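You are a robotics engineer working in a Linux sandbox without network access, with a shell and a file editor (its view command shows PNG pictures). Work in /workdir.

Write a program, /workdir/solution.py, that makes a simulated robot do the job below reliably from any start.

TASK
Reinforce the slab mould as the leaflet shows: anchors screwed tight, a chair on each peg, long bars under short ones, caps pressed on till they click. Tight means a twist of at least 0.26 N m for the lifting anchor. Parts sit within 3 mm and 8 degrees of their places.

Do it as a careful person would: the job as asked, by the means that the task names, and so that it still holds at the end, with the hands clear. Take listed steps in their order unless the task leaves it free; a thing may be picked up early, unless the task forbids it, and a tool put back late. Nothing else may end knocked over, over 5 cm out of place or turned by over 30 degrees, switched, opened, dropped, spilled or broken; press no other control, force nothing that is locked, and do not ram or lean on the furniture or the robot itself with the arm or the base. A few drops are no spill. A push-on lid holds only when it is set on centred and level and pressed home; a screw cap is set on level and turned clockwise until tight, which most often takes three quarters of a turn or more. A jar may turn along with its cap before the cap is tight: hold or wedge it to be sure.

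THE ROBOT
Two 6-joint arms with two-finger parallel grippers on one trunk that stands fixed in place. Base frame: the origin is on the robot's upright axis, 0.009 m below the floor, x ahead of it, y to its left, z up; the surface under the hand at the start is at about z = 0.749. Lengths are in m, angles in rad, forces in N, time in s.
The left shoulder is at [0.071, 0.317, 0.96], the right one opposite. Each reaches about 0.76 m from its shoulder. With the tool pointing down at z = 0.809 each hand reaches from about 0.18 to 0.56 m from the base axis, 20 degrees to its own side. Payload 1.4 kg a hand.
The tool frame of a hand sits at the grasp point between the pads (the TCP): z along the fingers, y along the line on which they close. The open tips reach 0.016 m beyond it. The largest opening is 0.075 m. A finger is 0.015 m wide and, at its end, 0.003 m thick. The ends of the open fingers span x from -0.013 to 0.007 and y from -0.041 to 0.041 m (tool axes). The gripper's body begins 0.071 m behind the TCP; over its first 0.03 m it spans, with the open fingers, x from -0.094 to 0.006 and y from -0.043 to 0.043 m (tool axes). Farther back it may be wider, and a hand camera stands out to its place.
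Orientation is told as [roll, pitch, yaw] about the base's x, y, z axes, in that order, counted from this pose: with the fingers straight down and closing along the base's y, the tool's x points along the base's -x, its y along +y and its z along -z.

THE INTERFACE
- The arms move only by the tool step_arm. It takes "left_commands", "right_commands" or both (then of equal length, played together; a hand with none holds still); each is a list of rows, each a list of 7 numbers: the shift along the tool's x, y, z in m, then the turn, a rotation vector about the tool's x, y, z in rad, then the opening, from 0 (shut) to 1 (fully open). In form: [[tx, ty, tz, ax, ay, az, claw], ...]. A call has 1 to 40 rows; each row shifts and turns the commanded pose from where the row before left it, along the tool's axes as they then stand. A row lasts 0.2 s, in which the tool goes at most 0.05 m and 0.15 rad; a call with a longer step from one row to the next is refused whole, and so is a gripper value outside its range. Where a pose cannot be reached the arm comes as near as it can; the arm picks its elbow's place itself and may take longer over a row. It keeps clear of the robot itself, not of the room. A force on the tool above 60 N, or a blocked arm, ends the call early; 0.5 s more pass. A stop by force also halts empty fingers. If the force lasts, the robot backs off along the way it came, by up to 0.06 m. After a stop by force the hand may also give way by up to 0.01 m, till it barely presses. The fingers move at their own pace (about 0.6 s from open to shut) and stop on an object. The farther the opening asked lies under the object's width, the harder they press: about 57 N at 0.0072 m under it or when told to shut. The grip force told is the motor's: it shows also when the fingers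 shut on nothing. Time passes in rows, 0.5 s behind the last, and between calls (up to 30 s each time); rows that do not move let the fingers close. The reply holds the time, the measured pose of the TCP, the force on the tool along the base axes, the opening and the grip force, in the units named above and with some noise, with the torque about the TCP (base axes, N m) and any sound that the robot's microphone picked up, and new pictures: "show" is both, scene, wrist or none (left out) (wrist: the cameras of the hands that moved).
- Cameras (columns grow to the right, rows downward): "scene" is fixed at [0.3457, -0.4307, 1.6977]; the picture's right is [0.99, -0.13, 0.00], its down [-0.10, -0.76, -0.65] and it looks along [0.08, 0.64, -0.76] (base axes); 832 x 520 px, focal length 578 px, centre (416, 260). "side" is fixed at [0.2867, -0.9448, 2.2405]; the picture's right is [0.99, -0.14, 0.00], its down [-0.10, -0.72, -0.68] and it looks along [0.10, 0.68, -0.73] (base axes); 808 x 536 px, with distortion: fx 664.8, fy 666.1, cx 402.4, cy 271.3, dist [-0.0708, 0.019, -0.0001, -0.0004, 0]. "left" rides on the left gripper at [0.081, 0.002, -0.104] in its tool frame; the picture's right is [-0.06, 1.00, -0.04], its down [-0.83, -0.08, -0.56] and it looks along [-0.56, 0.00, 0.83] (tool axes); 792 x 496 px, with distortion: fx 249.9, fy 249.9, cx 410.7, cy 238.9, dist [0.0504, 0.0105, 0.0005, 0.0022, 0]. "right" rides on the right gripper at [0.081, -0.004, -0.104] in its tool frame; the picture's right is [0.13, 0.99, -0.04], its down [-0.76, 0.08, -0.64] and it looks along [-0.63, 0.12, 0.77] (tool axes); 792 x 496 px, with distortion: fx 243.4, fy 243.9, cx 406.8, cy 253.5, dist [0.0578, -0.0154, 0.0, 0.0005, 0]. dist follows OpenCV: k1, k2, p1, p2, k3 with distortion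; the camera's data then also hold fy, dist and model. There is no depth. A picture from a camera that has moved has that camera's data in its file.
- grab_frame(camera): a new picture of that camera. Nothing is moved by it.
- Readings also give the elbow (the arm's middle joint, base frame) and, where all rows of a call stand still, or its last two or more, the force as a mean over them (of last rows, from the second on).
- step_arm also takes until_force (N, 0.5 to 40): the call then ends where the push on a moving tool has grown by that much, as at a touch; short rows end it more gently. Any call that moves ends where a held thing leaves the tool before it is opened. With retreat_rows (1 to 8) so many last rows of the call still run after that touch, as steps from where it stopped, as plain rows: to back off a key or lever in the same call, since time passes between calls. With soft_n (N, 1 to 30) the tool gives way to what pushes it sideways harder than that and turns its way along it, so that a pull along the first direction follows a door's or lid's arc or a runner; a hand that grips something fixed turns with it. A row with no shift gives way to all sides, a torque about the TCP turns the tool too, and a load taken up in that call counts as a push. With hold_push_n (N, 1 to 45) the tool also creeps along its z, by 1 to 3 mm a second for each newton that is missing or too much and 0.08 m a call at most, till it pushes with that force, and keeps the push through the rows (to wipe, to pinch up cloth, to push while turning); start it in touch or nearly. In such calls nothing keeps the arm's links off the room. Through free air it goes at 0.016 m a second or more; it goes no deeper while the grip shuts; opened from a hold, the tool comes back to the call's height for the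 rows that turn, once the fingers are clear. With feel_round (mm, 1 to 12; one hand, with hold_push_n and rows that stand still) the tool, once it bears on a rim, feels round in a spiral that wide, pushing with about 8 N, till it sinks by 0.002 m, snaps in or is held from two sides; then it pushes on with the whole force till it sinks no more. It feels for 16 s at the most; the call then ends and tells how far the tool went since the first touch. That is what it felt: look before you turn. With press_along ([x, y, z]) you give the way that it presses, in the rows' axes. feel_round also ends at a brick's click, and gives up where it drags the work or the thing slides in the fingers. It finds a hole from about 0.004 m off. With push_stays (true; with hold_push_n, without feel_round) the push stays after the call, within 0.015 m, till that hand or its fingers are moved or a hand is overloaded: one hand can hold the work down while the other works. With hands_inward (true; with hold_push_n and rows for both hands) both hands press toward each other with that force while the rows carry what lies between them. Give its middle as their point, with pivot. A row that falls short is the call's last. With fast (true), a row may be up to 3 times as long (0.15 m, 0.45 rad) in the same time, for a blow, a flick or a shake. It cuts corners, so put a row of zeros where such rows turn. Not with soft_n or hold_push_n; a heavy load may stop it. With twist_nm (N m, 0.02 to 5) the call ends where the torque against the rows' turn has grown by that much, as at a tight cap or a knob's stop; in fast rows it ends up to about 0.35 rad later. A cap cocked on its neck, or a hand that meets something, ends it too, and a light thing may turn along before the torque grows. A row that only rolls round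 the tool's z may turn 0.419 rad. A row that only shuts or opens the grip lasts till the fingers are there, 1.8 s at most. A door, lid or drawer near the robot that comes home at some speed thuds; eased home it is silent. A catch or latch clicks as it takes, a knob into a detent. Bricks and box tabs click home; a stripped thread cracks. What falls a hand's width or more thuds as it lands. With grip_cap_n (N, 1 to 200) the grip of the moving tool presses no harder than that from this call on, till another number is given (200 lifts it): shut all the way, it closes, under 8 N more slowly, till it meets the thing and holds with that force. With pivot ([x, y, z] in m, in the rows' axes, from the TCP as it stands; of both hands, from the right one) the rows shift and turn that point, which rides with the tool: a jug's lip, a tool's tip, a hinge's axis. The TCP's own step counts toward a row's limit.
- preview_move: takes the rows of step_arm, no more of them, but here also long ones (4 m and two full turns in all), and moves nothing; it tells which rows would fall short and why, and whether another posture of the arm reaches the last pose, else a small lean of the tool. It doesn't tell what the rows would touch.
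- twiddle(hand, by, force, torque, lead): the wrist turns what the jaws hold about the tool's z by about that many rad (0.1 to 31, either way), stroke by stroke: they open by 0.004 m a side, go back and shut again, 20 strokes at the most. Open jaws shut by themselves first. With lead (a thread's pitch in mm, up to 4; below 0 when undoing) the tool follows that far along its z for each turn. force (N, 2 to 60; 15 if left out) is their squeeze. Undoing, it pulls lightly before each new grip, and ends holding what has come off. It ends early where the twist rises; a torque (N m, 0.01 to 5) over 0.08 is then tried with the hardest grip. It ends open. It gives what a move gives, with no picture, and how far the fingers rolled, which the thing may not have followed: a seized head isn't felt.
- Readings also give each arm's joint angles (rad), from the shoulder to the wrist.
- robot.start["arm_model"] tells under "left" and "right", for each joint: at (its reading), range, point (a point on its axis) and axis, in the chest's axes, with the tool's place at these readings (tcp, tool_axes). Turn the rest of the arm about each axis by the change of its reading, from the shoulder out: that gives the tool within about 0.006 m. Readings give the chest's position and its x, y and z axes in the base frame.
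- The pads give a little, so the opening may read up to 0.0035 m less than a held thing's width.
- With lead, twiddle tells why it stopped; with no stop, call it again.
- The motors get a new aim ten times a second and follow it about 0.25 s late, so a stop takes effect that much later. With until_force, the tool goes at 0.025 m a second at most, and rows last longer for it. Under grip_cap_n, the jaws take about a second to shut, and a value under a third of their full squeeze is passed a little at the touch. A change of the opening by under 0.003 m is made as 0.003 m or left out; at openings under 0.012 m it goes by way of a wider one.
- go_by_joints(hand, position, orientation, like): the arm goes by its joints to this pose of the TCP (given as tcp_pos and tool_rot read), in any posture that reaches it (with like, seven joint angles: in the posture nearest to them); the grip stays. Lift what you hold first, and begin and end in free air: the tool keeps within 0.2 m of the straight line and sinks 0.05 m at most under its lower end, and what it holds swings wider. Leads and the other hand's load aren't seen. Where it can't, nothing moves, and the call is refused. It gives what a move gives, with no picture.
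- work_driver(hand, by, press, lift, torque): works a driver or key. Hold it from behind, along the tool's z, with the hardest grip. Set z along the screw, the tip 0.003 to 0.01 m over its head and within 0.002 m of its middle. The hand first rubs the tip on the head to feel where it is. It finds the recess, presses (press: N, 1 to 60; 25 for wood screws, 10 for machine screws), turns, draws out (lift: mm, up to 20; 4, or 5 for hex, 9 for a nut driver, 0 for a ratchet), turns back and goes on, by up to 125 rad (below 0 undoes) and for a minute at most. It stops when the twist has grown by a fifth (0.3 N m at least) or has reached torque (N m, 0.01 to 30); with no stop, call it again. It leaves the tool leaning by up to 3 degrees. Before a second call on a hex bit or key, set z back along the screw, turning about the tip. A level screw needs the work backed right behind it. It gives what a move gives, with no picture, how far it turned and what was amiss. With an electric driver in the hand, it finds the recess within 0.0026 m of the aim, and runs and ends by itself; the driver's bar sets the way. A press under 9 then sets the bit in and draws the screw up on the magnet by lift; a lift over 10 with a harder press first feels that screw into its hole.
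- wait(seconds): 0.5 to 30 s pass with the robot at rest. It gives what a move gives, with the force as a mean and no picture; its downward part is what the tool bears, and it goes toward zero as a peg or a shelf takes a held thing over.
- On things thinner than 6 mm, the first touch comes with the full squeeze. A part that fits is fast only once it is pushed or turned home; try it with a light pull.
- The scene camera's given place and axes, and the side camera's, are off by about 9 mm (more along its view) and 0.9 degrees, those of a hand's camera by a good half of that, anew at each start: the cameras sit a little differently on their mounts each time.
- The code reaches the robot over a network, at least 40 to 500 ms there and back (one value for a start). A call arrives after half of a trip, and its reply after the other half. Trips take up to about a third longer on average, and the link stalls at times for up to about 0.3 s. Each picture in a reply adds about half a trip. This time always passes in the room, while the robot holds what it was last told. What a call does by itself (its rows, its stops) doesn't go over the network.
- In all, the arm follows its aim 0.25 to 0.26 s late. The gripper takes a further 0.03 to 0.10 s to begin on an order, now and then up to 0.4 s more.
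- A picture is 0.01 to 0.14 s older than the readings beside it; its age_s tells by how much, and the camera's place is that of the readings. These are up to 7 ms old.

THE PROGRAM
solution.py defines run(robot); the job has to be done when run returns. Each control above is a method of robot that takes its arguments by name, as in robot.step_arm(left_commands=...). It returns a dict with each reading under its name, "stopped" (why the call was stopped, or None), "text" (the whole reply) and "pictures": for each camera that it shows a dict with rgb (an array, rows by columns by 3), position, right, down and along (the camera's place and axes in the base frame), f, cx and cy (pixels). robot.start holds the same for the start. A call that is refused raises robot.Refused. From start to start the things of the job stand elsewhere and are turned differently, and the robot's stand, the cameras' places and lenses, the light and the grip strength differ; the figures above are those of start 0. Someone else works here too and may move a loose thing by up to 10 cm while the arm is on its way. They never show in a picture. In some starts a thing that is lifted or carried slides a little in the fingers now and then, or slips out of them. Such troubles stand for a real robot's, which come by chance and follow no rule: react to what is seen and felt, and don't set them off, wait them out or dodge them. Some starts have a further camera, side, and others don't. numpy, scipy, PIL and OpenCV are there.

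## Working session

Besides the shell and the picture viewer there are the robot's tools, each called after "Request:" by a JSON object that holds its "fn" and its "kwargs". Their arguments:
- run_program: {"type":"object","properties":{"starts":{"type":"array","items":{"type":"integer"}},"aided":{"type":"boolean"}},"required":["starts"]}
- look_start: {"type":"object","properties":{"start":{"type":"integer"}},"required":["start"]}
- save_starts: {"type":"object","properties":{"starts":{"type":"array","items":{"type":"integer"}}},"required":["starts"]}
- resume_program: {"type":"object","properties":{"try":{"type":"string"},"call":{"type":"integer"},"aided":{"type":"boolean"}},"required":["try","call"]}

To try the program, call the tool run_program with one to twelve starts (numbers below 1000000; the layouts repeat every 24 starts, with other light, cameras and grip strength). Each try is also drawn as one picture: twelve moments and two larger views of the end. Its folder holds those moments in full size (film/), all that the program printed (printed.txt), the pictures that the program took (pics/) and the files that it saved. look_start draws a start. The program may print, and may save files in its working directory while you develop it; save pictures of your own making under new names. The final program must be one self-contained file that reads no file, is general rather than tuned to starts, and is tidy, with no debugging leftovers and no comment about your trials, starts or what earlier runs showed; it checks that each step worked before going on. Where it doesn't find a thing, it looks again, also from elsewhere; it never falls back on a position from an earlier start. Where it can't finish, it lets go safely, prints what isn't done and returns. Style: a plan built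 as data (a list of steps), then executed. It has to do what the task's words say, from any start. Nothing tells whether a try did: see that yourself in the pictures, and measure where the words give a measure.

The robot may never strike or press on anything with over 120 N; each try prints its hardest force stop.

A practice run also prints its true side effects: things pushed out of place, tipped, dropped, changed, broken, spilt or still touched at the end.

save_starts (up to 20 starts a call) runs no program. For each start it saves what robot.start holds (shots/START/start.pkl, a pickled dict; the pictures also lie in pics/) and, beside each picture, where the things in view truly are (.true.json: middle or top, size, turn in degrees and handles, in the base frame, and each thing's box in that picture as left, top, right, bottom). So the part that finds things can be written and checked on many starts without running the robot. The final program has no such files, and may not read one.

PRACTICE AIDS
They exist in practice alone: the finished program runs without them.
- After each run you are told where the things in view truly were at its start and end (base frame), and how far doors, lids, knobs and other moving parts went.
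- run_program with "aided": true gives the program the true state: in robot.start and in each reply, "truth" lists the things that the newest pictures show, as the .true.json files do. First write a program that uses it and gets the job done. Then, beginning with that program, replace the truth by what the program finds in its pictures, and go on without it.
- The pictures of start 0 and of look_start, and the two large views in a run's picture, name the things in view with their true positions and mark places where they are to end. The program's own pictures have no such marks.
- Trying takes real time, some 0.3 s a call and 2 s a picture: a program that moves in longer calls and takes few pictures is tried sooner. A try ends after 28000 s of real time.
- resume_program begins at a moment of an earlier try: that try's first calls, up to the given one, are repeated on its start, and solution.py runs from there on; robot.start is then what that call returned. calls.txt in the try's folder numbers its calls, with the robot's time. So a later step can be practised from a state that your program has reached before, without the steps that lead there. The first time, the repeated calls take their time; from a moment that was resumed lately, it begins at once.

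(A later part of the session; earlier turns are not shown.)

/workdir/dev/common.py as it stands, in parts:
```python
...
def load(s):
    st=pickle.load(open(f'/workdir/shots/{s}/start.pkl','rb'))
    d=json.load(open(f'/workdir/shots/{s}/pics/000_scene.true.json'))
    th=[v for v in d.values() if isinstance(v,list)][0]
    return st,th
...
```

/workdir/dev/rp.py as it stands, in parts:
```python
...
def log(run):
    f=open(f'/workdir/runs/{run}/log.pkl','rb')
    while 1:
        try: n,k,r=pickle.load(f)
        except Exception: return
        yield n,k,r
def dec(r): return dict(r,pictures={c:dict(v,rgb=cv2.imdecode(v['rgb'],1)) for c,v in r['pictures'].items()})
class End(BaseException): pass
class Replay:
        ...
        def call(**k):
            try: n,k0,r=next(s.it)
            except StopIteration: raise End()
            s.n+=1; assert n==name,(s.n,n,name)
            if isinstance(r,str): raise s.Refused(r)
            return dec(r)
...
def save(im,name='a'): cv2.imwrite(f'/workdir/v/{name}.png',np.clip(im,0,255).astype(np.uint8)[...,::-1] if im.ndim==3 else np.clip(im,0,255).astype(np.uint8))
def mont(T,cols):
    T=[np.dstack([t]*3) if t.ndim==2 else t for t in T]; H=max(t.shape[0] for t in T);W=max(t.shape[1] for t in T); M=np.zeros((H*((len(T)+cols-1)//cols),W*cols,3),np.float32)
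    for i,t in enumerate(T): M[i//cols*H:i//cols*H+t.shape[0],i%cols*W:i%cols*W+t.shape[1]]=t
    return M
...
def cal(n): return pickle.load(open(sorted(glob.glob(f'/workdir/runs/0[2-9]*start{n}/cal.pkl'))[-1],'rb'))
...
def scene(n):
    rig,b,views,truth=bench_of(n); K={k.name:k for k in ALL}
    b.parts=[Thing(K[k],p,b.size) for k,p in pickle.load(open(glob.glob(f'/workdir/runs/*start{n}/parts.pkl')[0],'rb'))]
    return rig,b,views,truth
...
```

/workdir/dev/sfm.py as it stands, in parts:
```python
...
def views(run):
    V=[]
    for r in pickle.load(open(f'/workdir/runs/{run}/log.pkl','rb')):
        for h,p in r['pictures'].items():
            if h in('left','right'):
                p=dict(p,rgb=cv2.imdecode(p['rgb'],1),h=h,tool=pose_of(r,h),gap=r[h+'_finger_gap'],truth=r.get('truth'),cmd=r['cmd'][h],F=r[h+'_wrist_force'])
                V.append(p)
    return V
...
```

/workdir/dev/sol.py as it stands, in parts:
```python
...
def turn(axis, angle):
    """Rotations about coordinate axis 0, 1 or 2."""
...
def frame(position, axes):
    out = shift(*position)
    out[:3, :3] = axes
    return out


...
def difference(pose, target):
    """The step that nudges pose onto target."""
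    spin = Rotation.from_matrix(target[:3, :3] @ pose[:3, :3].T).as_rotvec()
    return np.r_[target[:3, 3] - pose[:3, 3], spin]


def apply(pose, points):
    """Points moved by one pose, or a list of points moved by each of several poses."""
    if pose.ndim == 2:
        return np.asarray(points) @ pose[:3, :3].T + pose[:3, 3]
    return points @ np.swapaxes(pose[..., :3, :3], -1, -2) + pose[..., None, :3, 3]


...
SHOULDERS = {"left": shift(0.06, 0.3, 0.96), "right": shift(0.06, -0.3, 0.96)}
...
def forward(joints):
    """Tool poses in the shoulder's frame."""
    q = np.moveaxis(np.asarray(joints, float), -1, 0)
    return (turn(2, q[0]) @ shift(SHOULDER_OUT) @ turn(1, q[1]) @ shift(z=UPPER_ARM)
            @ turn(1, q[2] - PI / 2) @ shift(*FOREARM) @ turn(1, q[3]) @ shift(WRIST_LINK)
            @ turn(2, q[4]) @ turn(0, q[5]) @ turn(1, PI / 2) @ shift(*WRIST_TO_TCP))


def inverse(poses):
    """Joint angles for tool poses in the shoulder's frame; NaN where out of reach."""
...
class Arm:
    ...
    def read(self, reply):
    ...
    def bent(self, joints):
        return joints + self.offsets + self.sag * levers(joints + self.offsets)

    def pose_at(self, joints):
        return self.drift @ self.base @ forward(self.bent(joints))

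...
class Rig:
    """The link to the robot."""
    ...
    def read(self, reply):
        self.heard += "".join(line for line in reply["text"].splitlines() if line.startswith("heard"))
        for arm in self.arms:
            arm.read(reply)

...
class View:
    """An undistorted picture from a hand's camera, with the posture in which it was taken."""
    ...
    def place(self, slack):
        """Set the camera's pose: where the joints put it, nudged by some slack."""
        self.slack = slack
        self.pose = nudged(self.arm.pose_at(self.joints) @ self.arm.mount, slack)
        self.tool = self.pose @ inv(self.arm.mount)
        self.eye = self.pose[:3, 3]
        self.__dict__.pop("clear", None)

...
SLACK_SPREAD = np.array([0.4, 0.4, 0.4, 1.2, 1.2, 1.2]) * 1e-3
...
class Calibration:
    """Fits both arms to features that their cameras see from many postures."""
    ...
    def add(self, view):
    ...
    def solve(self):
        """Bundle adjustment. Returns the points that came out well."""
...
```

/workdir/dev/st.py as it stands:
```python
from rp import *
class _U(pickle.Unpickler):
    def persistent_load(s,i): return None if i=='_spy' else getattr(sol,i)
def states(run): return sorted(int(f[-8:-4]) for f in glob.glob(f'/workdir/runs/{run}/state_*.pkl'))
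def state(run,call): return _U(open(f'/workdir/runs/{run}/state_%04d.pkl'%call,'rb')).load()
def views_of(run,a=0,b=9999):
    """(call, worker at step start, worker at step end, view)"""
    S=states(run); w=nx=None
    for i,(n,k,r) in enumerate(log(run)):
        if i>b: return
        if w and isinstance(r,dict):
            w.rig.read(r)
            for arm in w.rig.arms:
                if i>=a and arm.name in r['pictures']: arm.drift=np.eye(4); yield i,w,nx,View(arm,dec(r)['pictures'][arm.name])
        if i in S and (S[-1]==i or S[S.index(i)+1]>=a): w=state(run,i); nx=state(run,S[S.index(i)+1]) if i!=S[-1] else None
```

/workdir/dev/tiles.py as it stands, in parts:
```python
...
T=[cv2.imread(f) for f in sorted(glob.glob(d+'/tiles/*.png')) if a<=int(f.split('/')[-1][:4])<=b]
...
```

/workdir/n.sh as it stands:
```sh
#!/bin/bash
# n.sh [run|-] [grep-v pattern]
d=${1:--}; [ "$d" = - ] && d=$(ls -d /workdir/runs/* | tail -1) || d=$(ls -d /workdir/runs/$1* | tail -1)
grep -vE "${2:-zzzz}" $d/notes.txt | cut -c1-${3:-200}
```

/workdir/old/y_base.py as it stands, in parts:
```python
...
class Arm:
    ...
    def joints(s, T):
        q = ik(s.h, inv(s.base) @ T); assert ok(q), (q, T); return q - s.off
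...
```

View /workdir/runs/032_start281/film.png

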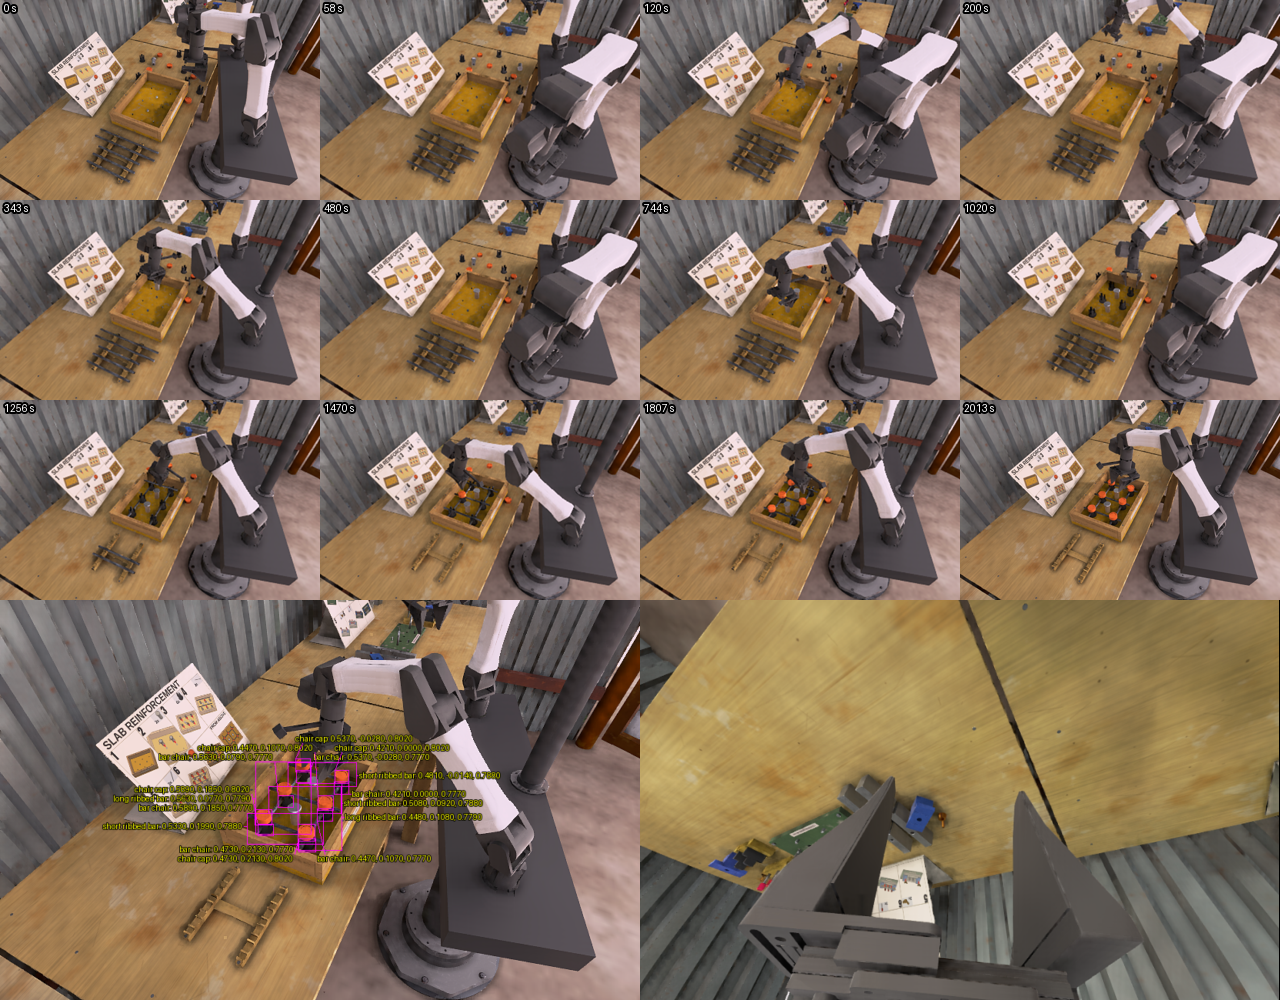

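```bash
cd /workdir && grep -m1 "would meet" runs/032_start281/notes.txt; sed -n '/^557 /,/^577 /p' runs/032_start281/notes.txt | grep -v TEXT | cut -c1-130; echo; ./n.sh 032_start270 "twist|stroke|servo" 150 | tail -52 | head -34; echo;  ./n.sh 032_start280 "twist|stroke" 130 | head -42
```

```text
560 TEXT step_arm left hand out of reach, approached as far as the arm can: row 1 (row 1: the arm would meet the robot's body; short by 0.004 m and 0.0 rad)
557 register 0.90 887 [-0.6 0.4 -1.5 0.4 2.1 0.3]
557 inspect short bar 0.82 334 [0.3 0.2 -1.0 -0.4 -1.5 0.8]
557 SITS short bar [0.2 0.3 -1.0 -0.0 -1.6 0.8]
557 STEP 13 cap at 60, 0 mm cpu 86.35
557 LEG left 2.38 True [0.294 -0.204 0.733] [0.551 0.08 0.794]
559 register 0.85 22 [0.037 -0.263 -0.347 -0.278 0.325 -0.268]
559 sight cap 0.85 128 [1.1 0.891 0.038 -0 -0 -0]
562 TROUBLE the left hand was stopped: it fell short
562 LEG left 2.37 True [0.295 -0.203 0.733] [0.551 0.08 0.794]
564 register 0.49 13 [-0.025 -0.018 -0.192 -0.141 0.187 0.005]
564 sight cap 0.82 132 [-0.425 -0.941 0.046 -0 -0 0]
565 servo 0.00 [0.8 0.7 5.3 -4.0 -3.9 -0.9] [-2.5 7.3 0.8]
568 TROUBLE the left hand was stopped: it fell short
568 LEG left 2.36 True [0.294 -0.204 0.733] [0.551 0.08 0.794]
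570 register 0.67 18 [0.094 -0.051 0.273 0.188 -0.264 -0.101]
570 sight cap 0.87 131 [-1.7 0.6 0.0 -0.0 -0.0 -0.0]
573 TROUBLE the left hand was stopped: it fell short
573 LEG left 2.35 True [0.293 -0.203 0.733] [0.551 0.08 0.794]
575 register 0.34 9 [0.085 -0.133 0.207 0.134 -0.203 -0.192]
575 sight cap 0.88 128 [0.543 0.749 0.022 -0 -0 0]
576 servo 0.00 [-1.0 -1.3 -1.2 -0.4 -4.3 2.5] [-0.5 -0.6 0.8]
577 servo 0.00 [-1.0 -1.0 2.4 -0.5 -1.6 1.6] [0.5 -1.9 1.5]

118 take 33.90
124 take 33.90
125 TEXT step_arm stopped in row 24 (left hand): the torque grew by the amount asked; the commanded pose is now the measured one
133 register 0.78 406 [0.796 0.238 -0 -0.081 -0.157 0.941]
136 register 0.81 483 [-0.4 0.6 -0.1 1.4 0.1 1.7]
138 register 0.75 440 [0.5 1.8 -2.9 0.9 3.2 6.7]
138 inspect anchor 0.82 476 [-0.3 -0.3 -1.1 -4.7 -1.2 -0.0]
138 SITS anchor [-0.3 -0.3 -0.4 -4.6 -1.5 -0.0]
138 STEP 1 anchor at 0, 55 mm cpu 67.29
138 LEG right 6.93 False [0.648 -0.042 0.738] [0.4 0.181 0.758]
140 register 0.00 17 [0 0 0 0 0 0]
140 sight anchor 0.27 171 [3.3 -3.0 0.9 0.0 -0.0 -90.8]
142 register 0.82 211 [0.1 1.8 -0.7 -2.2 0.1 4.9]
144 register 0.67 49 [-0.315 0.727 0.848 0.065 0.663 -0.016]
147 register 0.90 169 [-1.0 -0.0 -1.2 0.3 -1.6 0.2]
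147 inspect anchor 0.70 432 [-0.3 -1.2 -1.3 1.2 -2.8 -13.1]
150 register 0.00 0 [0 0 0 0 0 0]
153 sight anchor 0.16 179 [0.947 -0.67 0.46 -0 0 -0.129]
159 TROUBLE the fingers don't get round the anchor
160 LEG right 8.36 False [0.647 -0.043 0.737] [0.492 0.173 0.758]
162 register 0.00 0 [0 0 0 0 0 0]
162 sight anchor 0.21 203 [3.1 -3.6 1.2 0.0 0.0 -55.4]
164 register 0.00 0 [0 0 0 0 0 0]
166 register 0.77 198 [-0.479 0.023 -0.155 -0.914 -0.609 0.337]
169 register 0.99 96 [0.398 -0.331 0.262 -0.281 -0.16 0.128]
169 inspect anchor 0.63 382 [0.4 1.9 0.4 -0.5 -4.3 7.7]
172 register 0.00 0 [0 0 0 0 0 0]
175 sight anchor 0.16 198 [0.3 -1.0 1.0 0.0 -0.0 -11.6]
182 take 33.90
183 hold 32.90 0.56 65 [-31.1 -0.0 -15.2 0.0 1286.2 0.0]
183 TROUBLE the anchor is held so that it can't be put there
184 LEG right inf True [0.651 -0.043 0.793] [0.452 0.22 0.771]
184 TROUBLE no anchor can be grasped
184 LEG right inf True [0.651 -0.043 0.793] [0.452 0.22 0.771]

49 search [] [('anchor', 0.33), ('chair', 0.22), ('chair', 0.21)]
49 STEP 0 anchor at 0, -55 mm cpu 60.96
49 LEG right 4.47 False [0.466 -0.192 0.756] [0.374 0.13 0.778]
52 register 0.00 0 [0 0 0 0 0 0]
52 sight anchor 0.84 250 [0.615 0.31 -0.056 -0 0 -0.307]
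53 servo 0.00 [0.5 -1.1 0.6 -2.6 0.4 -1.0] [-0.3 0.0 1.7]
54 servo 0.00 [0.9 -1.0 0.6 -2.6 0.3 -1.0] [0.4 0.2 1.5]
55 servo 0.00 [0.2 -0.7 0.4 -2.5 0.2 -1.0] [0.7 -0.1 2.3]
56 servo 0.00 [-0.3 -0.7 0.4 -2.5 0.1 -1.0] [0.1 -0.3 1.7]
57 servo 0.00 [-0.1 -0.7 0.3 -2.5 0.1 -1.0] [0.3 -0.6 1.8]
58 take 25.42
59 hold 26.40 0.91 107 [-1.1 -0.1 -0.4 0.0 3.2 -2.0]
61 register 0.79 664 [-0.3 -0.5 -1.4 -1.3 1.7 0.2]
61 hold 26.40 0.95 126 [-0.1 0.2 0.2 0.0 3.8 -0.3]
62 servo 0.00 [-3.0 1.0 1.1 3.4 -0.9 -0.9] [-6.0 -7.7 -3.3]
63 servo 0.00 [1.6 1.0 2.4 5.5 -3.4 2.3] [-0.4 -0.6 -0.7]
64 servo 0.00 [-0.2 -1.8 -0.9 -5.9 3.5 -4.8] [-0.7 -2.6 -2.0]
64 register 0.74 652 [-0.22 0.095 0.155 0.074 0.658 -0.027]
64 hold 26.40 0.91 127 [0.1 -0.0 -0.0 0.0 1.8 -3.0]
65 servo 1 [-0.3 -0.6 0.7 -4.2 4.6 3.4] [-1.7 -1.9 2.3]
68 LEG left 2.97 False [0.374 0.13 0.778] [0.426 0.229 0.791]
71 register 0.66 554 [0.16 -0.029 -0.025 0.425 -0.999 -0.066]
71 sight anchor 0.67 277 [0.8 -1.4 -0.1 0.0 0.0 18.9]
72 servo 0.00 [1.0 1.3 -2.0 2.9 4.2 1.7] [0.6 0.2 2.5]
73 servo 0.00 [-0.0 -0.0 -0.1 1.7 2.4 -0.6] [0.9 0.9 2.0]
74 servo 0.00 [-0.4 0.1 -0.4 3.0 5.6 -1.8] [-0.4 0.3 1.2]
75 servo 0.00 [-0.3 0.2 0.7 1.3 2.6 0.7] [0.1 0.4 1.9]
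76 servo 0.00 [0.1 -0.0 5.4 -3.8 -11.4 0.2] [-5.1 4.5 9.9]
77 servo 0.00 [0.0 -0.0 5.0 -2.6 -8.8 0.0] [-10.5 4.9 12.1]
78 servo 0.00 [0.3 -0.1 4.8 -3.3 -10.3 -0.1] [-10.3 6.1 14.7]
79 servo 0.00 [-0.0 -0.8 4.8 -5.6 -3.3 -0.3] [-13.6 6.8 17.7]
80 servo 0.00 [0.0 -0.5 4.9 -8.7 -2.3 -0.2] [-11.9 6.1 19.0]
80 TROUBLE the fingers don't get round the anchor
80 LEG left 2.97 False [0.375 0.129 0.778] [0.359 0.314 0.791]
82 register 0.64 566 [1.4 1.1 0.5 1.1 -1.7 0.3]
82 sight anchor 0.69 273 [-0.1 -0.4 -0.0 0.0 0.0 -13.9]
83 servo 0.00 [0.2 1.9 -0.7 4.5 5.7 3.2] [-0.7 -0.3 3.1]
84 servo 0.00 [-0.8 1.1 -0.9 0.6 2.0 3.5] [0.5 1.1 1.4]
85 servo 0.00 [0.227 -0.767 0.202 -0.429 -1.1 -0.689] [1.8 0.2 2.0]
86 servo 0.00 [-0.9 -0.2 0.8 2.3 5.0 -0.3] [-1.1 0.9 2.5]
87 servo 0.00 [-0.7 -0.2 6.0 0.7 -0.6 -0.8] [-5.3 3.5 10.6]
88 servo 0.00 [-0.7 -0.1 5.6 -0.9 -1.2 -1.1] [-7.8 3.7 15.7]
```

```bash
cd /workdir && cat dev/tiles.py; cd dev; cat > pic.py <<'EOF'
# pic.py RUN call [call...] : hand-camera pictures of those calls
from rp import *
run=sorted(glob.glob('/workdir/runs/'+sys.argv[1]+'*'))[-1].split('/')[-1]; W=list(map(int,sys.argv[2:])); T=[]
for i,(n,k,r) in enumerate(log(run)):
    if i in W and isinstance(r,dict):
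        for c,p in dec(r)['pictures'].items():
            im=(255*(p['rgb']/255.)**.75).astype(np.uint8)[:430,130:690].copy(); cv2.putText(im,f'{i} {c}',(2,14),0,.5,(255,0,0)); T.append(im)
    if i>max(W): break
save(mont(T,min(len(T),2)))
EOF
python3 pic.py 032_start280 71 82; cp ../v/a.png ../v/b.png; python3 pic.py 032_start270 140 153 147 183
```

```text
import sys,glob,cv2,numpy as np
d=sorted(glob.glob('/workdir/runs/'+(sys.argv[1] if sys.argv[1]!='-' else '')+'*'))[-1]
a,b=int(sys.argv[2]),int(sys.argv[3]); cols=int(sys.argv[4]) if len(sys.argv)>4 else 6
T=[cv2.imread(f) for f in sorted(glob.glob(d+'/tiles/*.png')) if a<=int(f.split('/')[-1][:4])<=b]
H,W=T[0].shape[:2]; M=np.zeros((H*((len(T)+cols-1)//cols),W*min(cols,len(T)),3),np.uint8)
for i,t in enumerate(T): M[i//cols*H:i//cols*H+H,i%cols*W:i%cols*W+W]=t
import os
if os.path.exists('/workdir/v/a.png'): os.remove('/workdir/v/a.png')
cv2.imwrite('/workdir/v/a.png',M)
```

View /workdir/v/b.png

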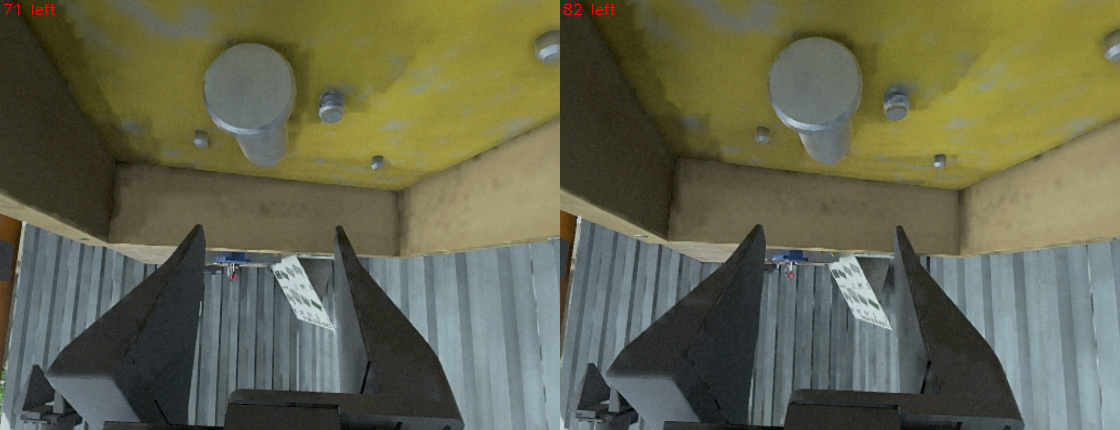

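View /workdir/v/a.png

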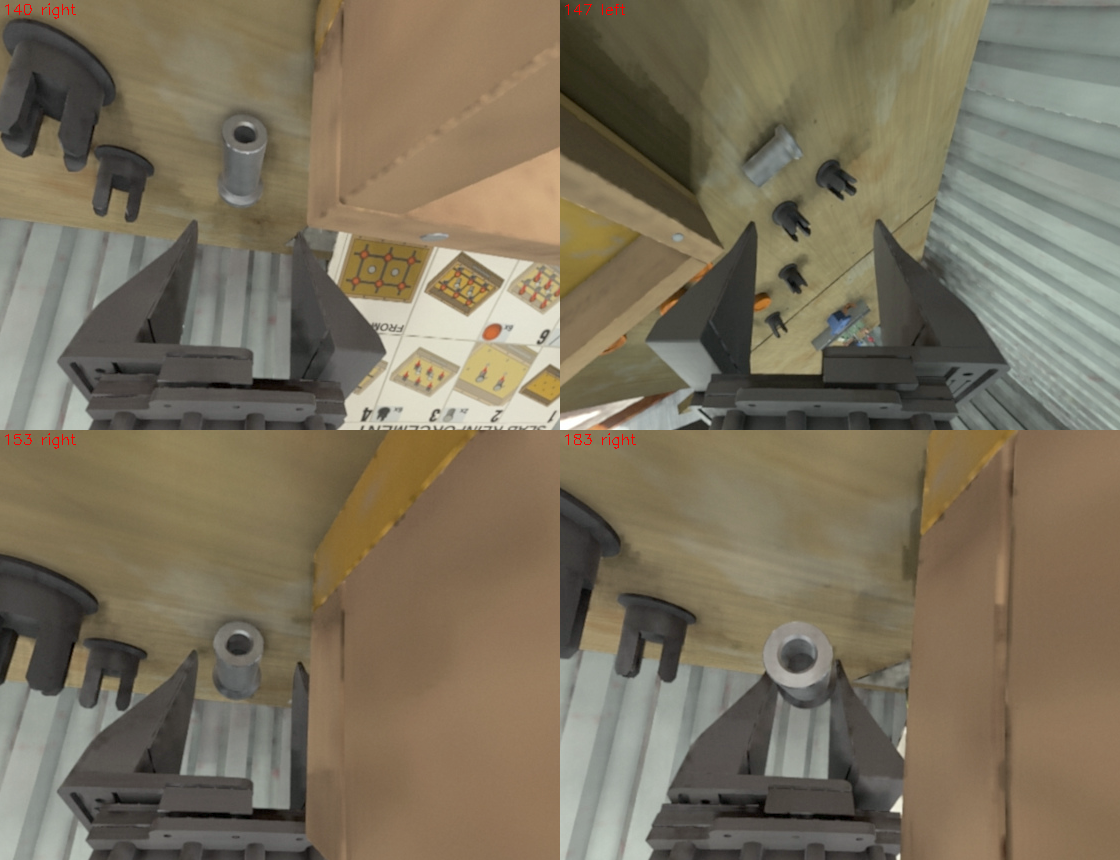

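```bash
cd /workdir && python3 dev/tiles.py 032_start270 140 183 6; ./n.sh 032_start270 "twist|stroke|register|LEG" 150 | sed -n '/^150 /,/^160 /p;/^151 /,/^159 /p' | head -12; cat dev/lg.py; python3 dev/lg.py 032_start270 153 153
```

```text
151 servo 0.00 [0.6 -0.1 0.8 1.0 1.6 -3.3] [-3.8 -1.7 1.9]
152 servo 0.00 [-2.5 -1.9 -5.5 -7.0 13.7 -0.7] [-6.8 -3.5 0.6]
153 servo 0.00 [1.3 0.3 -1.0 2.1 -4.9 0.0] [0.5 0.5 -0.2]
153 sight anchor 0.16 179 [0.947 -0.67 0.46 -0 0 -0.129]
154 servo 0.00 [-0.192 -0.634 -1.0 -0.018 -1.5 -0.26] [1.9 2.3 5.0]
155 servo 0.00 [0.0 -0.6 5.2 -0.6 -1.5 -0.6] [-10.3 -4.5 2.8]
156 servo 0.00 [2.5 0.9 5.3 5.5 -13.8 -0.0] [-5.9 -3.5 2.8]
157 servo 0.00 [2.3 0.6 5.5 3.9 -12.2 -0.6] [8.2 3.7 0.8]
158 servo 0.00 [2.3 0.7 5.1 3.2 -12.2 -0.8] [2.7 1.7 3.7]
159 servo 0.00 [1.9 0.4 5.6 0.6 -7.3 -1.0] [-0.4 -1.1 1.7]
from rp import *
run=sorted(glob.glob('/workdir/runs/'+(sys.argv[1] if sys.argv[1]!='-' else '')+'*'))[-1].split('/')[-1]; a,b=int(sys.argv[2]),int(sys.argv[3]); off=int(sys.argv[4]) if len(sys.argv)>4 else 0
np.set_printoptions(precision=3)
for i,(n,k,r) in enumerate(log(run)):
    i+=off
    if a<=i<=b and isinstance(r,dict):
        h='left' if 'left_commands' in k or k.get('hand')=='left' else 'right'; rows=k.get(h+'_commands',[[0]*7])
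        print(i,n[:4],h[0],len(rows),'cl%.1f'%(rows[-1][6]*75),'t%.1f'%r['t'],np.array(r[h+'_tcp_pos'])*1e3,np.array(r[h+'_tool_rot']),'F',r[h+'_wrist_force'],'gap',r[h+'_finger_gap'],r[h+'_grasp_force'],np.array(r[h+'_joint angles'])[[0,1,3,4,5,6]].round(2))
153 step r 3 cl61.2 t548.2 [638.5 -56.1 760.7] [-0.005 -0.623  0.011] F [0.5, 0.5, -0.2] gap 0.0607 0.0 [0.44 1.4  0.49 0.67 1.82 0.36]
```

View /workdir/v/a.png

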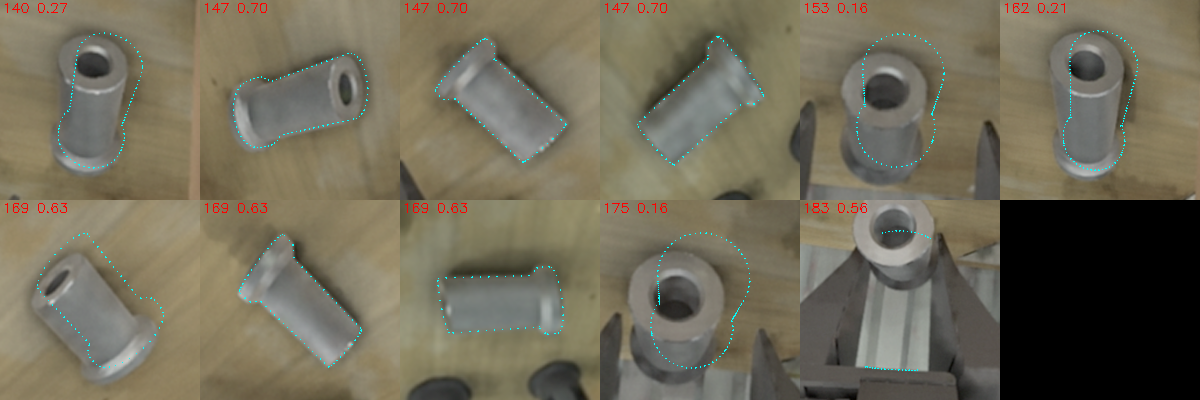

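```bash
cd /workdir/dev && cat > t28.py <<'EOF'
from rp import *
import st
run=sys.argv[1]; last=int(sys.argv[2]) if len(sys.argv)>2 else 9999
rig=None; views=[]; calls=[]; D=[]
for i,(n,k,r) in enumerate(log(run)):
    if i>last: break
    if not isinstance(r,dict): continue
    if i==0:
        R=type('R',(),{'start':dec(r)}); rig=Rig(R); continue
    rig.read(r)
    for a in rig.arms:
        if a.name in r['pictures']:
            v=View(a,dec(r)['pictures'][a.name]); v.call=i; v.angles=np.array(a.angles); v.motors=a.motors; v.force=a.force; views.append(v)
S0=st.states(run)[0]; sv=[v for v in views if v.call<=S0]; rest=[v for v in views if v.call>S0 and v.gap>.042 and v.joints[2]<1.0][:25]
c=Calibration(rig.arms,sv[:18]); c.solve()
for v in sv[18:]: v.place(np.zeros(6)); c.add(v)
c.solve()
for a in rig.arms: print(a.name,a.offsets*1e3,a.sag*1e3)
before={}
for v in rest: v.place(np.zeros(6)); before[v.call]=v.tool; c.add(v)
for v in sv: before[v.call]=v.arm.pose_at(v.joints)
sol.SLACK_SPREAD=SLACK_SPREAD*1
c.solve()
for a in rig.arms: print(a.name,a.offsets*1e3,a.sag*1e3)
np.set_printoptions(precision=2)
for v,n in zip(c.views,c.stats[2]):
    if v.joints[2]<.9: print(v.call,v.arm.name[0],n,v.joints,((v.angles[[1,3,4]]-v.motors[1:4])*1e3).round(),(difference(before[v.call],v.tool)*1e3).round(1),(v.slack*1e3).round(1))
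pickle.dump((rig.arms,c),open('/tmp/c_%s.pkl'%run,'wb'))
EOF
python3 t28.py 032_start270
```

```text
left [ 19.7622  13.5312  -2.485    3.9441  -0.1386 -43.3658] [  0.      14.182   20.1791 101.2187 169.2494   0.    ]
right [ 18.9375   7.4044   1.7693 -70.6814   2.4794 -15.4451] [  0.      16.7928  19.0047  83.4794 159.55     0.    ]
left [ 18.5155  13.8626  -2.7142   5.5012  -0.0638 -43.9885] [  0.      14.2291  15.3669  97.9893 172.0802   0.    ]
right [ 19.373    5.0647  -0.6473 -67.9658   1.9906 -15.1086] [  0.      20.7519  22.2746  84.9537 144.9999   0.    ]
5 l 165 [ 0.5   0.78  0.72  1.3   0.24 -1.59] [-3.  4. -3.] [ -8.1 592.   -8.6 -45.4  47.9  23.9] [ 0.2 -0.  -0.   0.1 -0.1  0.1]
5 r 158 [ 0.51  0.8   0.69  1.31  0.24 -1.59] [-2.  4. -2.] [ 0.1 -0.2 -0.3 -0.1  1.1  1. ] [ 0.3  0.3 -0.5 -0.8  0.   0.9]
10 l 95 [-0.51  0.79  0.7   1.3  -0.24  1.59] [ 4. -7.  4.] [-10.9 608.1  -7.5  27.8  68.6  21.4] [ 0.2  0.1  0.1  0.  -0.8 -0.1]
10 r 31 [-0.5   0.79  0.69  1.31 -0.24  1.59] [-0. -1. -0.] [ 0.2  0.5 -0.9  3.   1.1 -0.1] [ 0.1  0.4 -0.3  1.8 -0.1  0. ]
14 l 170 [-0.53  1.09  0.69  1.19  0.25  0.17] [ 2. -5.  3.] [-0.2 -0.8  0.6  0.   1.2 -0.6] [-0.1  0.  -0.1  0.   0.9  0.1]
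23 r 201 [0.51 1.11 0.72 1.03 0.44 0.76] [ 2. -3.  3.] [ 0.3  1.1 -1.8  0.5  4.2  5.9] [ 0.8  0.7 -1.9 -0.1  2.8  5.8]
25 r 52 [ 0.83  1.11  0.71  0.7   0.45 -1.68] [-3.  7. -5.] [ 0.5 -1.5  0.8  0.6  0.1  0.8] [ 0.5 -1.2  0.6  0.4 -1.3  0.7]
33 l 65 [ 0.32  1.11  0.73  0.7  -0.06  1.06] [ 2. -5.  4.] [ 0.7 -0.7  1.  -0.  -0.6 -1. ] [-0.   0.3  0.1  0.2 -0.5 -0.3]
136 r 199 [ 0.87  1.02  0.73  0.92 -0.12 -0.34] [ 1. -2.  0.] [-0.3 -0.3  0.8  0.9 -0.6  1. ] [-0.3 -0.1  0.2  0.8 -1.4  1.2]
138 r 94 [ 0.88  1.19  0.5   0.87  0.08 -1.29] [-2.  3. -3.] [ 0.9  1.6 -2.7  0.4  4.   6.2] [ 1.8  2.1 -3.1  0.4  2.9  6.3]
140 r 175 [ 0.44  1.32  0.47  0.77 -0.24  0.34] [ 4. -8.  5.] [ 3.   6.6 -7.4  0.4 11.8 12.4] [ 3.4  5.  -6.   0.1 10.5 12.6]
142 r 49 [ 0.55  1.22  0.63  0.64 -0.41 -0.5 ] [ 1. -4.  4.] [ 1.4  2.9 -2.9 -0.5  7.2  5.3] [ 2.   2.5 -2.3 -0.7  6.   5.6]
144 r 39 [ 0.51  1.17  0.66  0.65 -0.16 -1.52] [-1.  2. -1.] [ 0.2  2.1 -2.6  2.3  2.4  4.7] [ 0.7  1.9 -2.7  1.9  1.   4.9]
147 l 52 [-0.55  1.14  0.64  0.74 -0.17  1.54] [ 2. -4.  5.] [-0.  -0.8  0.7  0.2  0.  -0.8] [ 0.   0.2 -0.   0.5 -0.2 -0. ]
150 r 173 [ 0.43  1.37  0.37  0.82 -0.24  0.34] [ 14. -27.  14.] [ 4.8  8.4 -8.9  0.1 12.7 13.9] [ 5.3  6.6 -7.3 -0.3 11.3 14.2]
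153 r 14 [ 0.44  1.4   0.5   0.67 -0.25  0.36] [ 1. -3.  2.] [ 2.4  5.4 -5.6  4.4  7.5 14.6] [ 2.7  3.3 -4.8  4.1  6.1 14.9]
162 r 130 [ 0.44  1.42  0.34  0.7  -0.28  0.33] [ 15. -30.  16.] [ 4.9  8.9 -8.5 -1.  11.7 14.1] [ 5.2  7.  -7.  -1.4 10.2 14.4]
164 r 70 [ 0.23  1.14  0.53  1.4  -0.15  1.33] [-0.  2. -2.] [ 3.6  4.7 -6.1  0.1 14.5 11.9] [ 3.7  4.1 -5.5 -0.5 13.6 11.9]
166 r 29 [ 0.34  1.05  0.82  0.98  0.38 -1.78] [-1.  5. -3.] [-0.1  0.1 -0.1  0.7  1.4  0.9] [-0.   0.1 -0.2 -0.2  0.   0.8]
169 l 74 [-0.46  0.95  0.83  0.64 -0.05  0.85] [ 2. -6.  4.] [ 0.  -1.5  1.4 -1.3 -0.6 -1.8] [ 0.  -0.3  0.4 -0.8 -0.6 -1.1]
172 r 143 [ 0.43  1.36  0.45  0.63 -0.28  0.31] [ 2. -6.  5.] [ 2.8  8.1 -7.9  0.5 10.9 13.1] [ 3.1  6.3 -6.5  0.1  9.3 13.4]
175 r 2 [ 0.43  1.43  0.51  0.52 -0.29  0.32] [  5. -10.   6.] [ 1.7  4.8 -3.   3.6  9.8 15.7] [ 2.   2.6 -1.8  3.3  8.3 16. ]
```

```bash
cd /workdir/dev && cat > t29.py <<'EOF'
from rp import *
arms,c=pickle.load(open('/tmp/c_%s.pkl'%sys.argv[1],'rb'))
np.set_printoptions(precision=2)
for a in arms: print(difference(SHOULDERS[a.name],a.base)*1e3, difference(a.bracket,a.mount)*1e3)
for v,n in sorted(zip(c.views,c.stats[2]),key=lambda e:-e[0].joints[2]):
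    if v.arm.name==sys.argv[2] and n>10:
        a=v.arm; rd=SHOULDERS[a.name]@forward(v.motors); e=difference(rd,v.tool)*1e3
        print(v.call,n,v.joints,((inverse(inv(a.base)@v.tool)-a.bent(v.joints))*1e3).round(),e.round(),norm(e[:3]).round(1),norm(e[3:]).round(1))
EOF
python3 t29.py 032_start270 right; python3 - <<'EOF'
import pickle,numpy as np
s=pickle.load(open('/workdir/shots/0/start.pkl','rb'))
for j in s['arm_model']['right']['joints'] if 'joints' in s['arm_model']['right'] else [s['arm_model']['right']]: print(j)
EOF
```

```text
[ -2.49   1.57 -11.26   0.13 -26.04   0.37] [-0.79 -4.98  2.6  -4.44  1.97 -0.52]
[ -7.55  -0.33  -8.93   1.72 -20.16   0.38] [ 3.59  3.63 -6.07 -9.91  4.78  4.34]
6 249 [ 0.9   0.06  1.7   1.34 -0.19  1.49] [ 0.  1. -0.  1.  1.  2.] [ -4.  15.  -9.  40. -45.  32.] 17.7 68.5
3 227 [ 0.01  0.01  1.7   1.44 -0.    0.01] [-1.  0. -1.  1. -2. -0.] [  7.   5. -10.   4. -71.  36.] 13.1 79.5
11 63 [-0.89  0.07  1.68  1.35  0.19 -1.5 ] [ 0. -1.  1.  1. -0. -1.] [  7.  -9.  -9. -40. -51.  37.] 14.4 74.9
8 65 [-0.09  0.36  1.59  1.4   0.09 -0.99] [ 1.  0. -2. -0.  1.  0.] [ 10.   5. -12.  -0. -77.  36.] 16.2 85.1
40 182 [ 0.8   0.69  1.3   0.79 -0.47 -1.79] [-0. -1.  0.  2. -1.  1.] [ -6.  15.  -4.  28. -44.  31.] 16.7 60.2
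27 153 [ 0.98  0.76  1.18  0.92 -0.   -1.04] [-0. -0.  0.  0.  0.  1.] [ -6.  16.  -8.  36. -45.  33.] 18.7 66.0
9 110 [-0.75  0.49  1.11  1.35  0.01 -0.31] [-1. -1. -0.  0. -0. -1.] [  9.  -5.  -9. -31. -54.  38.] 13.3 73.4
4 186 [0.74 0.49 1.1  1.36 0.   0.29] [ 0. -1.  1. -1.  1. -0.] [ -2.  15.  -8.  32. -55.  34.] 17.1 72.5
7 141 [ 0.11  0.49  1.09  1.37 -0.01  1.7 ] [-3. -3.  4. -2. -3. -1.] [  3.  10.  -4.   2. -67.  36.] 10.8 75.6
42 107 [-0.07  0.58  1.03  1.12  0.11 -1.55] [-1.  1. -4.  3. -0.  0.] [  7.  10.  -1.  -8. -63.  35.] 11.9 72.3
38 150 [ 0.51  0.66  1.    0.92 -0.29 -1.62] [ 0. -1.  0. -0.  0.  0.] [ -3.  15.  -1.  17. -53.  32.] 15.7 64.3
50 125 [ 0.08  0.62  0.98  1.14 -0.03 -1.49] [ 0. -0. -0.  0.  1.  0.] [  5.  11.  -1.   3. -62.  32.] 11.8 69.6
29 66 [ 1.29  1.03  0.9   0.65 -0.32 -1.81] [ 0.  1. -1.  1. -1.  1.] [-14.  13.  -7.  33. -32.  30.] 20.7 55.2
166 29 [ 0.34  1.05  0.82  0.98  0.38 -1.78] [ 0. -0.  1. -0.  0. -1.] [  2.  13.  -4.  11. -66.  30.] 13.8 73.4
136 199 [ 0.87  1.02  0.73  0.92 -0.12 -0.34] [ 1. -4.  7. -5. -0. -1.] [ -6.  16.  -6.  29. -48.  33.] 17.9 64.9
23 201 [0.51 1.11 0.72 1.03 0.44 0.76] [  1.  17. -25.  12.   3.  -4.] [ -2.  13. -10.  20. -63.  36.] 16.4 75.4
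25 52 [ 0.83  1.11  0.71  0.7   0.45 -1.68] [-2. -6. 10. -4.  1. -3.] [ -8.  12.  -4.  27. -56.  27.] 15.3 68.0
10 31 [-0.5   0.79  0.69  1.31 -0.24  1.59] [ 1. -1.  4. -2.  1.  1.] [  8.   3.  -4. -16. -54.  33.] 9.8 65.3
5 158 [ 0.51  0.8   0.69  1.31  0.24 -1.59] [ 0.  2. -1. -0. -0. -1.] [ -1.  17.  -3.  18. -63.  36.] 17.7 74.6
144 39 [ 0.51  1.17  0.66  0.65 -0.16 -1.52] [ 2.  9. -8. -1.  4. -1.] [ -4.  20.  -4.  14. -52.  39.] 21.0 66.7
142 49 [ 0.55  1.22  0.63  0.64 -0.41 -0.5 ] [  2.  35. -62.  32.   4.  -1.] [ -1.  18.  -7.  14. -41.  37.] 19.0 57.1
164 70 [ 0.23  1.14  0.53  1.4  -0.15  1.33] [ 6. nan nan nan  4. -6.] [  7.  19. -13.  13. -48.  50.] 24.5 70.5
138 94 [ 0.88  1.19  0.5   0.87  0.08 -1.29] [ -1.  29. -47.  20.   6.  -4.] [ -7.  17.  -7.  27. -47.  36.] 19.8 64.9
153 14 [ 0.44  1.4   0.5   0.67 -0.25  0.36] [ 3. nan nan nan 12. -6.] [  2.  19.  -9.  15. -47.  46.] 21.0 67.6
140 175 [ 0.44  1.32  0.47  0.77 -0.24  0.34] [ 5. nan nan nan  8. -3.] [  1.  24. -11.  12. -42.  50.] 25.9 66.4
172 143 [ 0.43  1.36  0.45  0.63 -0.28  0.31] [ 8. nan nan nan  7. -1.] [  1.  22. -10.   9. -41.  45.] 24.3 62.1
150 173 [ 0.43  1.37  0.37  0.82 -0.24  0.34] [ 7. nan nan nan  8. -3.] [  4.  22. -12.  11. -41.  47.] 25.9 63.1
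162 130 [ 0.44  1.42  0.34  0.7  -0.28  0.33] [ 7. nan nan nan  7. -3.] [  2.  26. -11.   9. -40.  50.] 28.3 65.2
{'at': [-0.00471, 0.46618, 0.0, 1.63363, 1.05313, 1.57813, -0.00611], 'range': [[-2.58309, 3.01942], [-1.53589, 2.05949], [0.0, 0.0], [0.03491, 3.05433], [-1.53589, 1.53589], [0.03491, 3.10669], [-2.05949, 2.05949]], 'point': [[0.06, -0.3, -0.0409], [0.08, -0.3001, 0.0], [0.08, -0.3001, 0.0], [0.1987, -0.3006, 0.2358], [0.4404, -0.3018, 0.164], [0.4791, -0.302, 0.0895], [0.4392, -0.3021, 0.0547]], 'axis': [[0.0, 0.0, 1.0], [0.0048, 1.0, 0.0], [0.0, 0.0, 0.0], [0.0048, 1.0, 0.0], [0.0048, 1.0, 0.0], [-0.9999, 0.0048, 0.0114], [-0.0115, -0.0072, -0.9999]], 'slides': [False, False, False, False, False, False, False], 'tcp': [0.3937, -0.3031, -0.0758], 'tool_axes': [[-0.9999, -0.0013, 0.0115], [-0.0014, 1.0, -0.0072], [-0.0115, -0.0072, -0.9999]]}
```

```bash
cd /workdir/dev && cat > t30.py <<'EOF'
from rp import *
np.set_printoptions(precision=2)
for n in range(240,264):
    rig,b,views,truth=cal(n)
    for a in rig.arms:
        V=[v for v in views if v.arm is a and v.joints[2]<.6]
        if V:
            v=min(V,key=lambda v:v.joints[2]); R=turn(2,v.joints[0])[:3,:3]
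            print(n,a.name[0],'off',(a.offsets*1e3).round().astype(int),'base',(difference(SHOULDERS[a.name],a.base)*1e3).round().astype(int),v.joints[:4],(v.slack.reshape(2,3)@R*1e3).ravel().round().astype(int))
EOF
python3 t30.py
```

```text
240 r off [  5  13  -5 -51 -10  36] base [ -3   1  -7   2 -26   0] [0.77 1.33 0.38 0.98] [ 5  2 -7  4  7  6]
242 l off [ 16   7  10 -34 -37  26] base [ -3   2  -9   1 -22   0] [-0.26  0.93  0.58  1.18] [0 0 0 1 0 1]
242 r off [  1  13 -10 -39  26  -2] base [ -5  -3 -10   0 -19   0] [0.85 1.15 0.6  1.33] [ 0  0 -1  0  0  1]
243 r off [13  5 -9  0 41  5] base [ -4  -4  -3  -2 -14   0] [0.79 1.18 0.51 1.38] [0 0 0 0 0 0]
244 r off [ 11  13  -5  34 -70 -38] base [ -4   2 -11   6 -18   0] [0.34 1.15 0.58 0.87] [-2  1 -3  0  9  3]
246 l off [ 19  16  -6   5  -1 -39] base [ -3   2 -10  -1 -27   0] [0.23 1.28 0.53 1.14] [0 0 0 0 1 0]
246 r off [ 19   7  -4 -68   1 -13] base [ -8  -1  -7   0 -19   0] [0.83 1.21 0.49 0.71] [ 3 -1 -3  6  3  8]
247 l off [-7  7 -1 19 18  1] base [ -4  -1  -8  -2 -17   0] [0.65 0.96 0.56 1.49] [0 0 0 0 1 0]
247 r off [  5  12  -5  27 -21 -33] base [ -4   1  -7   3 -19   0] [0.93 1.24 0.51 0.71] [-1  4  0  1  0  6]
248 l off [ 17   6  -2  89 -13  27] base [ -1   4  -8  -6 -13   0] [-0.51  1.13  0.55  1.42] [-10  -9  -1  -1   5  -3]
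248 r off [19 13 -7 26 -1 35] base [ -6  -2  -6   3 -20   0] [0.64 1.14 0.57 1.21] [0 0 0 1 0 0]
249 l off [ -9   7  -6 -12  -6 -30] base [ -5   3  -7   1 -17   0] [-0.99  1.14  0.54  0.82] [ 0  0  0  0 -1  0]
250 l off [  2  14  -5  -5 -11  31] base [ -5  -1 -11   0 -24   0] [0.17 1.13 0.59 1.5 ] [ 0  0  0 -1  1  0]
250 r off [ -2  14   0  -7   1 -47] base [ -5   2 -10  -1 -24   0] [-0.04  0.96  0.58  1.18] [ 0  0  0  0 -1  0]
251 l off [ 20  10  -2  19 -23  -9] base [ -2   2  -7   1 -22   0] [-0.09  1.04  0.46  1.18] [ 0 -1  0 -1  0 -1]
251 r off [  8   0  -6 -32  27 -29] base [ -5  -1  -6  -1 -11   0] [0.15 0.98 0.47 1.24] [ 1  2 -1  1  0  6]
252 r off [ 15   9  -6 -22 -54  44] base [ -6  -1 -10   0 -20   0] [0.98 1.12 0.54 0.84] [ 0  1  0  0 -1  1]
253 r off [ -3   8  -5  37 -20  -5] base [ -3   0  -6  -4 -12   0] [0.66 1.07 0.53 0.93] [-3 -1  1  2  2 -3]
254 l off [ 20  19  -1   4 -33  37] base [ -3   2 -11   3 -30   0] [0.11 1.05 0.58 1.43] [0 0 0 0 1 0]
254 r off [  8   1  -8 -34  13  16] base [ -6  -1 -10   0 -12   0] [-0.03  1.08  0.48  1.31] [ 0  0 -1 -1  1 -1]
255 r off [-21   3 -12  97  -2 -35] base [ -1  -2  -7   1 -10   0] [1.02 0.99 0.59 0.78] [-2 -1  0  3  2 -7]
256 r off [  8  -5   4  30 -38  28] base [ -3   1  -5  -3 -10   0] [1.3  1.08 0.51 1.03] [ 0  0  0  1 -1  0]
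257 l off [ 13   7  -3  42 -30 -27] base [ -4   1 -12   4 -19   0] [0.01 1.18 0.56 0.76] [-3 -5 -3 -1  3 -7]
257 r off [  4  13  -7  22   4 -39] base [ -6  -1 -11  -1 -24   0] [0.44 1.16 0.55 1.05] [0 0 0 0 2 1]
258 l off [ 11   5  -8  70  -6 -41] base [ -2   1  -9  -2 -13   0] [0.06 1.26 0.47 1.18] [ -9 -10  -4   3  10 -18]
258 r off [ 20  13  -3  24 -30 -41] base [ -6   0  -5   2 -20   0] [0.22 0.96 0.57 0.85] [0 0 0 0 0 1]
259 r off [ 42   7 -17  -7 -75  95] base [-7 -2 -4  5 -7  1] [1.3  0.88 0.58 1.07] [ 0  0  0  0 -1  0]
260 l off [ 26   6   6  26 -18 -24] base [  0   0  -9   3 -19   0] [-0.29  1.11  0.49  1.17] [-2 -3 -1 -3  3 -6]
260 r off [ 26   9  -6 -45 -26 -28] base [ -7   0  -9   1 -19   0] [0.71 1.11 0.51 0.72] [ 0  0  0 -1  0  0]
261 l off [-11   6  -2 -22   6  17] base [ -4  -1  -8  -1 -16   0] [-0.44  1.1   0.52  1.16] [ 0  0  0 -1  0  0]
261 r off [ -2   8  -1   9 -20 -55] base [ -3   1  -9  -1 -15   0] [-0.07  0.91  0.51  1.31] [0 0 0 1 0 0]
262 l off [  1  19   1   3  -4 -84] base [ -5   2 -12   2 -30   0] [0.79 1.22 0.56 0.69] [ 0  0  0 -1 -1  0]
262 r off [  2  11  -5  -4   9 -71] base [ -6  -1 -10   0 -17   0] [1.3  1.1  0.55 0.87] [ 0  0  0  0 -1  0]
263 l off [ 13  10  -3  33 -10 -65] base [ -3   3 -11   2 -21   0] [-1.15  1.01  0.51  0.75] [ 0  0  1  0 -3 -1]
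263 r off [ 14  10  -1 -24   3  -2] base [ -7  -2  -8   1 -22   0] [-0.07  1.    0.57  1.37] [ 0  0  0  0  0 -1]
```

```bash
cd /workdir/dev && cat > t31.py <<'EOF'
from rp import *
np.set_printoptions(precision=2)
def gauge(b,truth):
    T=np.array([t['middle'] for t in truth if 'middle' in t and ('chair' in t['name'] or 'bar' in t['name'])]); P=np.array([p.middle for p in b.parts]); G=np.eye(4)
    for tol in (.035,.015,.004,.003):
        D=norm(apply(G,P)[:,None]-T,axis=2); k=D.min(1)<tol; A,B=P[k],T[D.argmin(1)[k]]
        R=Rotation.align_vectors(B-B.mean(0),A-A.mean(0))[0].as_matrix(); G=frame(B.mean(0)-R@A.mean(0),R)
    return G,k.sum(),norm(apply(G,A)-B,axis=1).mean(),norm(B-B.mean(0))/norm(A-A.mean(0))
if __name__=='__main__':
  for s in sys.argv[1:]:
    rig,b,views,truth=scene(s[:3]); G,k,e,sc=gauge(b,truth); a=[a for a in rig.arms if a.name[0]==s[3]][0]
    print(s,k,e,sc,'bases',[(difference(SHOULDERS[x.name],G@x.base)*1e3).round() for x in rig.arms],'mount',(difference(a.bracket,a.mount)*1e3).round())
    V=sorted([v for v in views if v.arm is a],key=lambda v:-v.joints[2])
    for v in V[:1]+V[4:6]+V[-6:]:
        rd=SHOULDERS[a.name]@forward(v.joints); R=turn(2,v.joints[0])[:3,:3]; e=(difference(rd,G@v.tool).reshape(2,3)@R).ravel()*1e3
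        print('  ',v.joints,e.round().astype(int),(v.slack.reshape(2,3)@R*1e3).ravel().round().astype(int),rd[:3,3])
EOF
python3 t31.py 258l 248l 246r 240r
```

```text
Traceback (most recent call last):
  File "/workdir/dev/t31.py", line 11, in <module>
    rig,b,views,truth=scene(s[:3]); G,k,e,sc=gauge(b,truth); a=[a for a in rig.arms if a.name[0]==s[3]][0]
                                             ~~~~~^^^^^^^^^
  File "/workdir/dev/t31.py", line 6, in gauge
    D=norm(apply(G,P)[:,None]-T,axis=2); k=D.min(1)<tol; A,B=P[k],T[D.argmin(1)[k]]
           ~~~~~~~~~~~~~~~~~~^~
ValueError: operands could not be broadcast together with shapes (19,1,3) (0,) 
```

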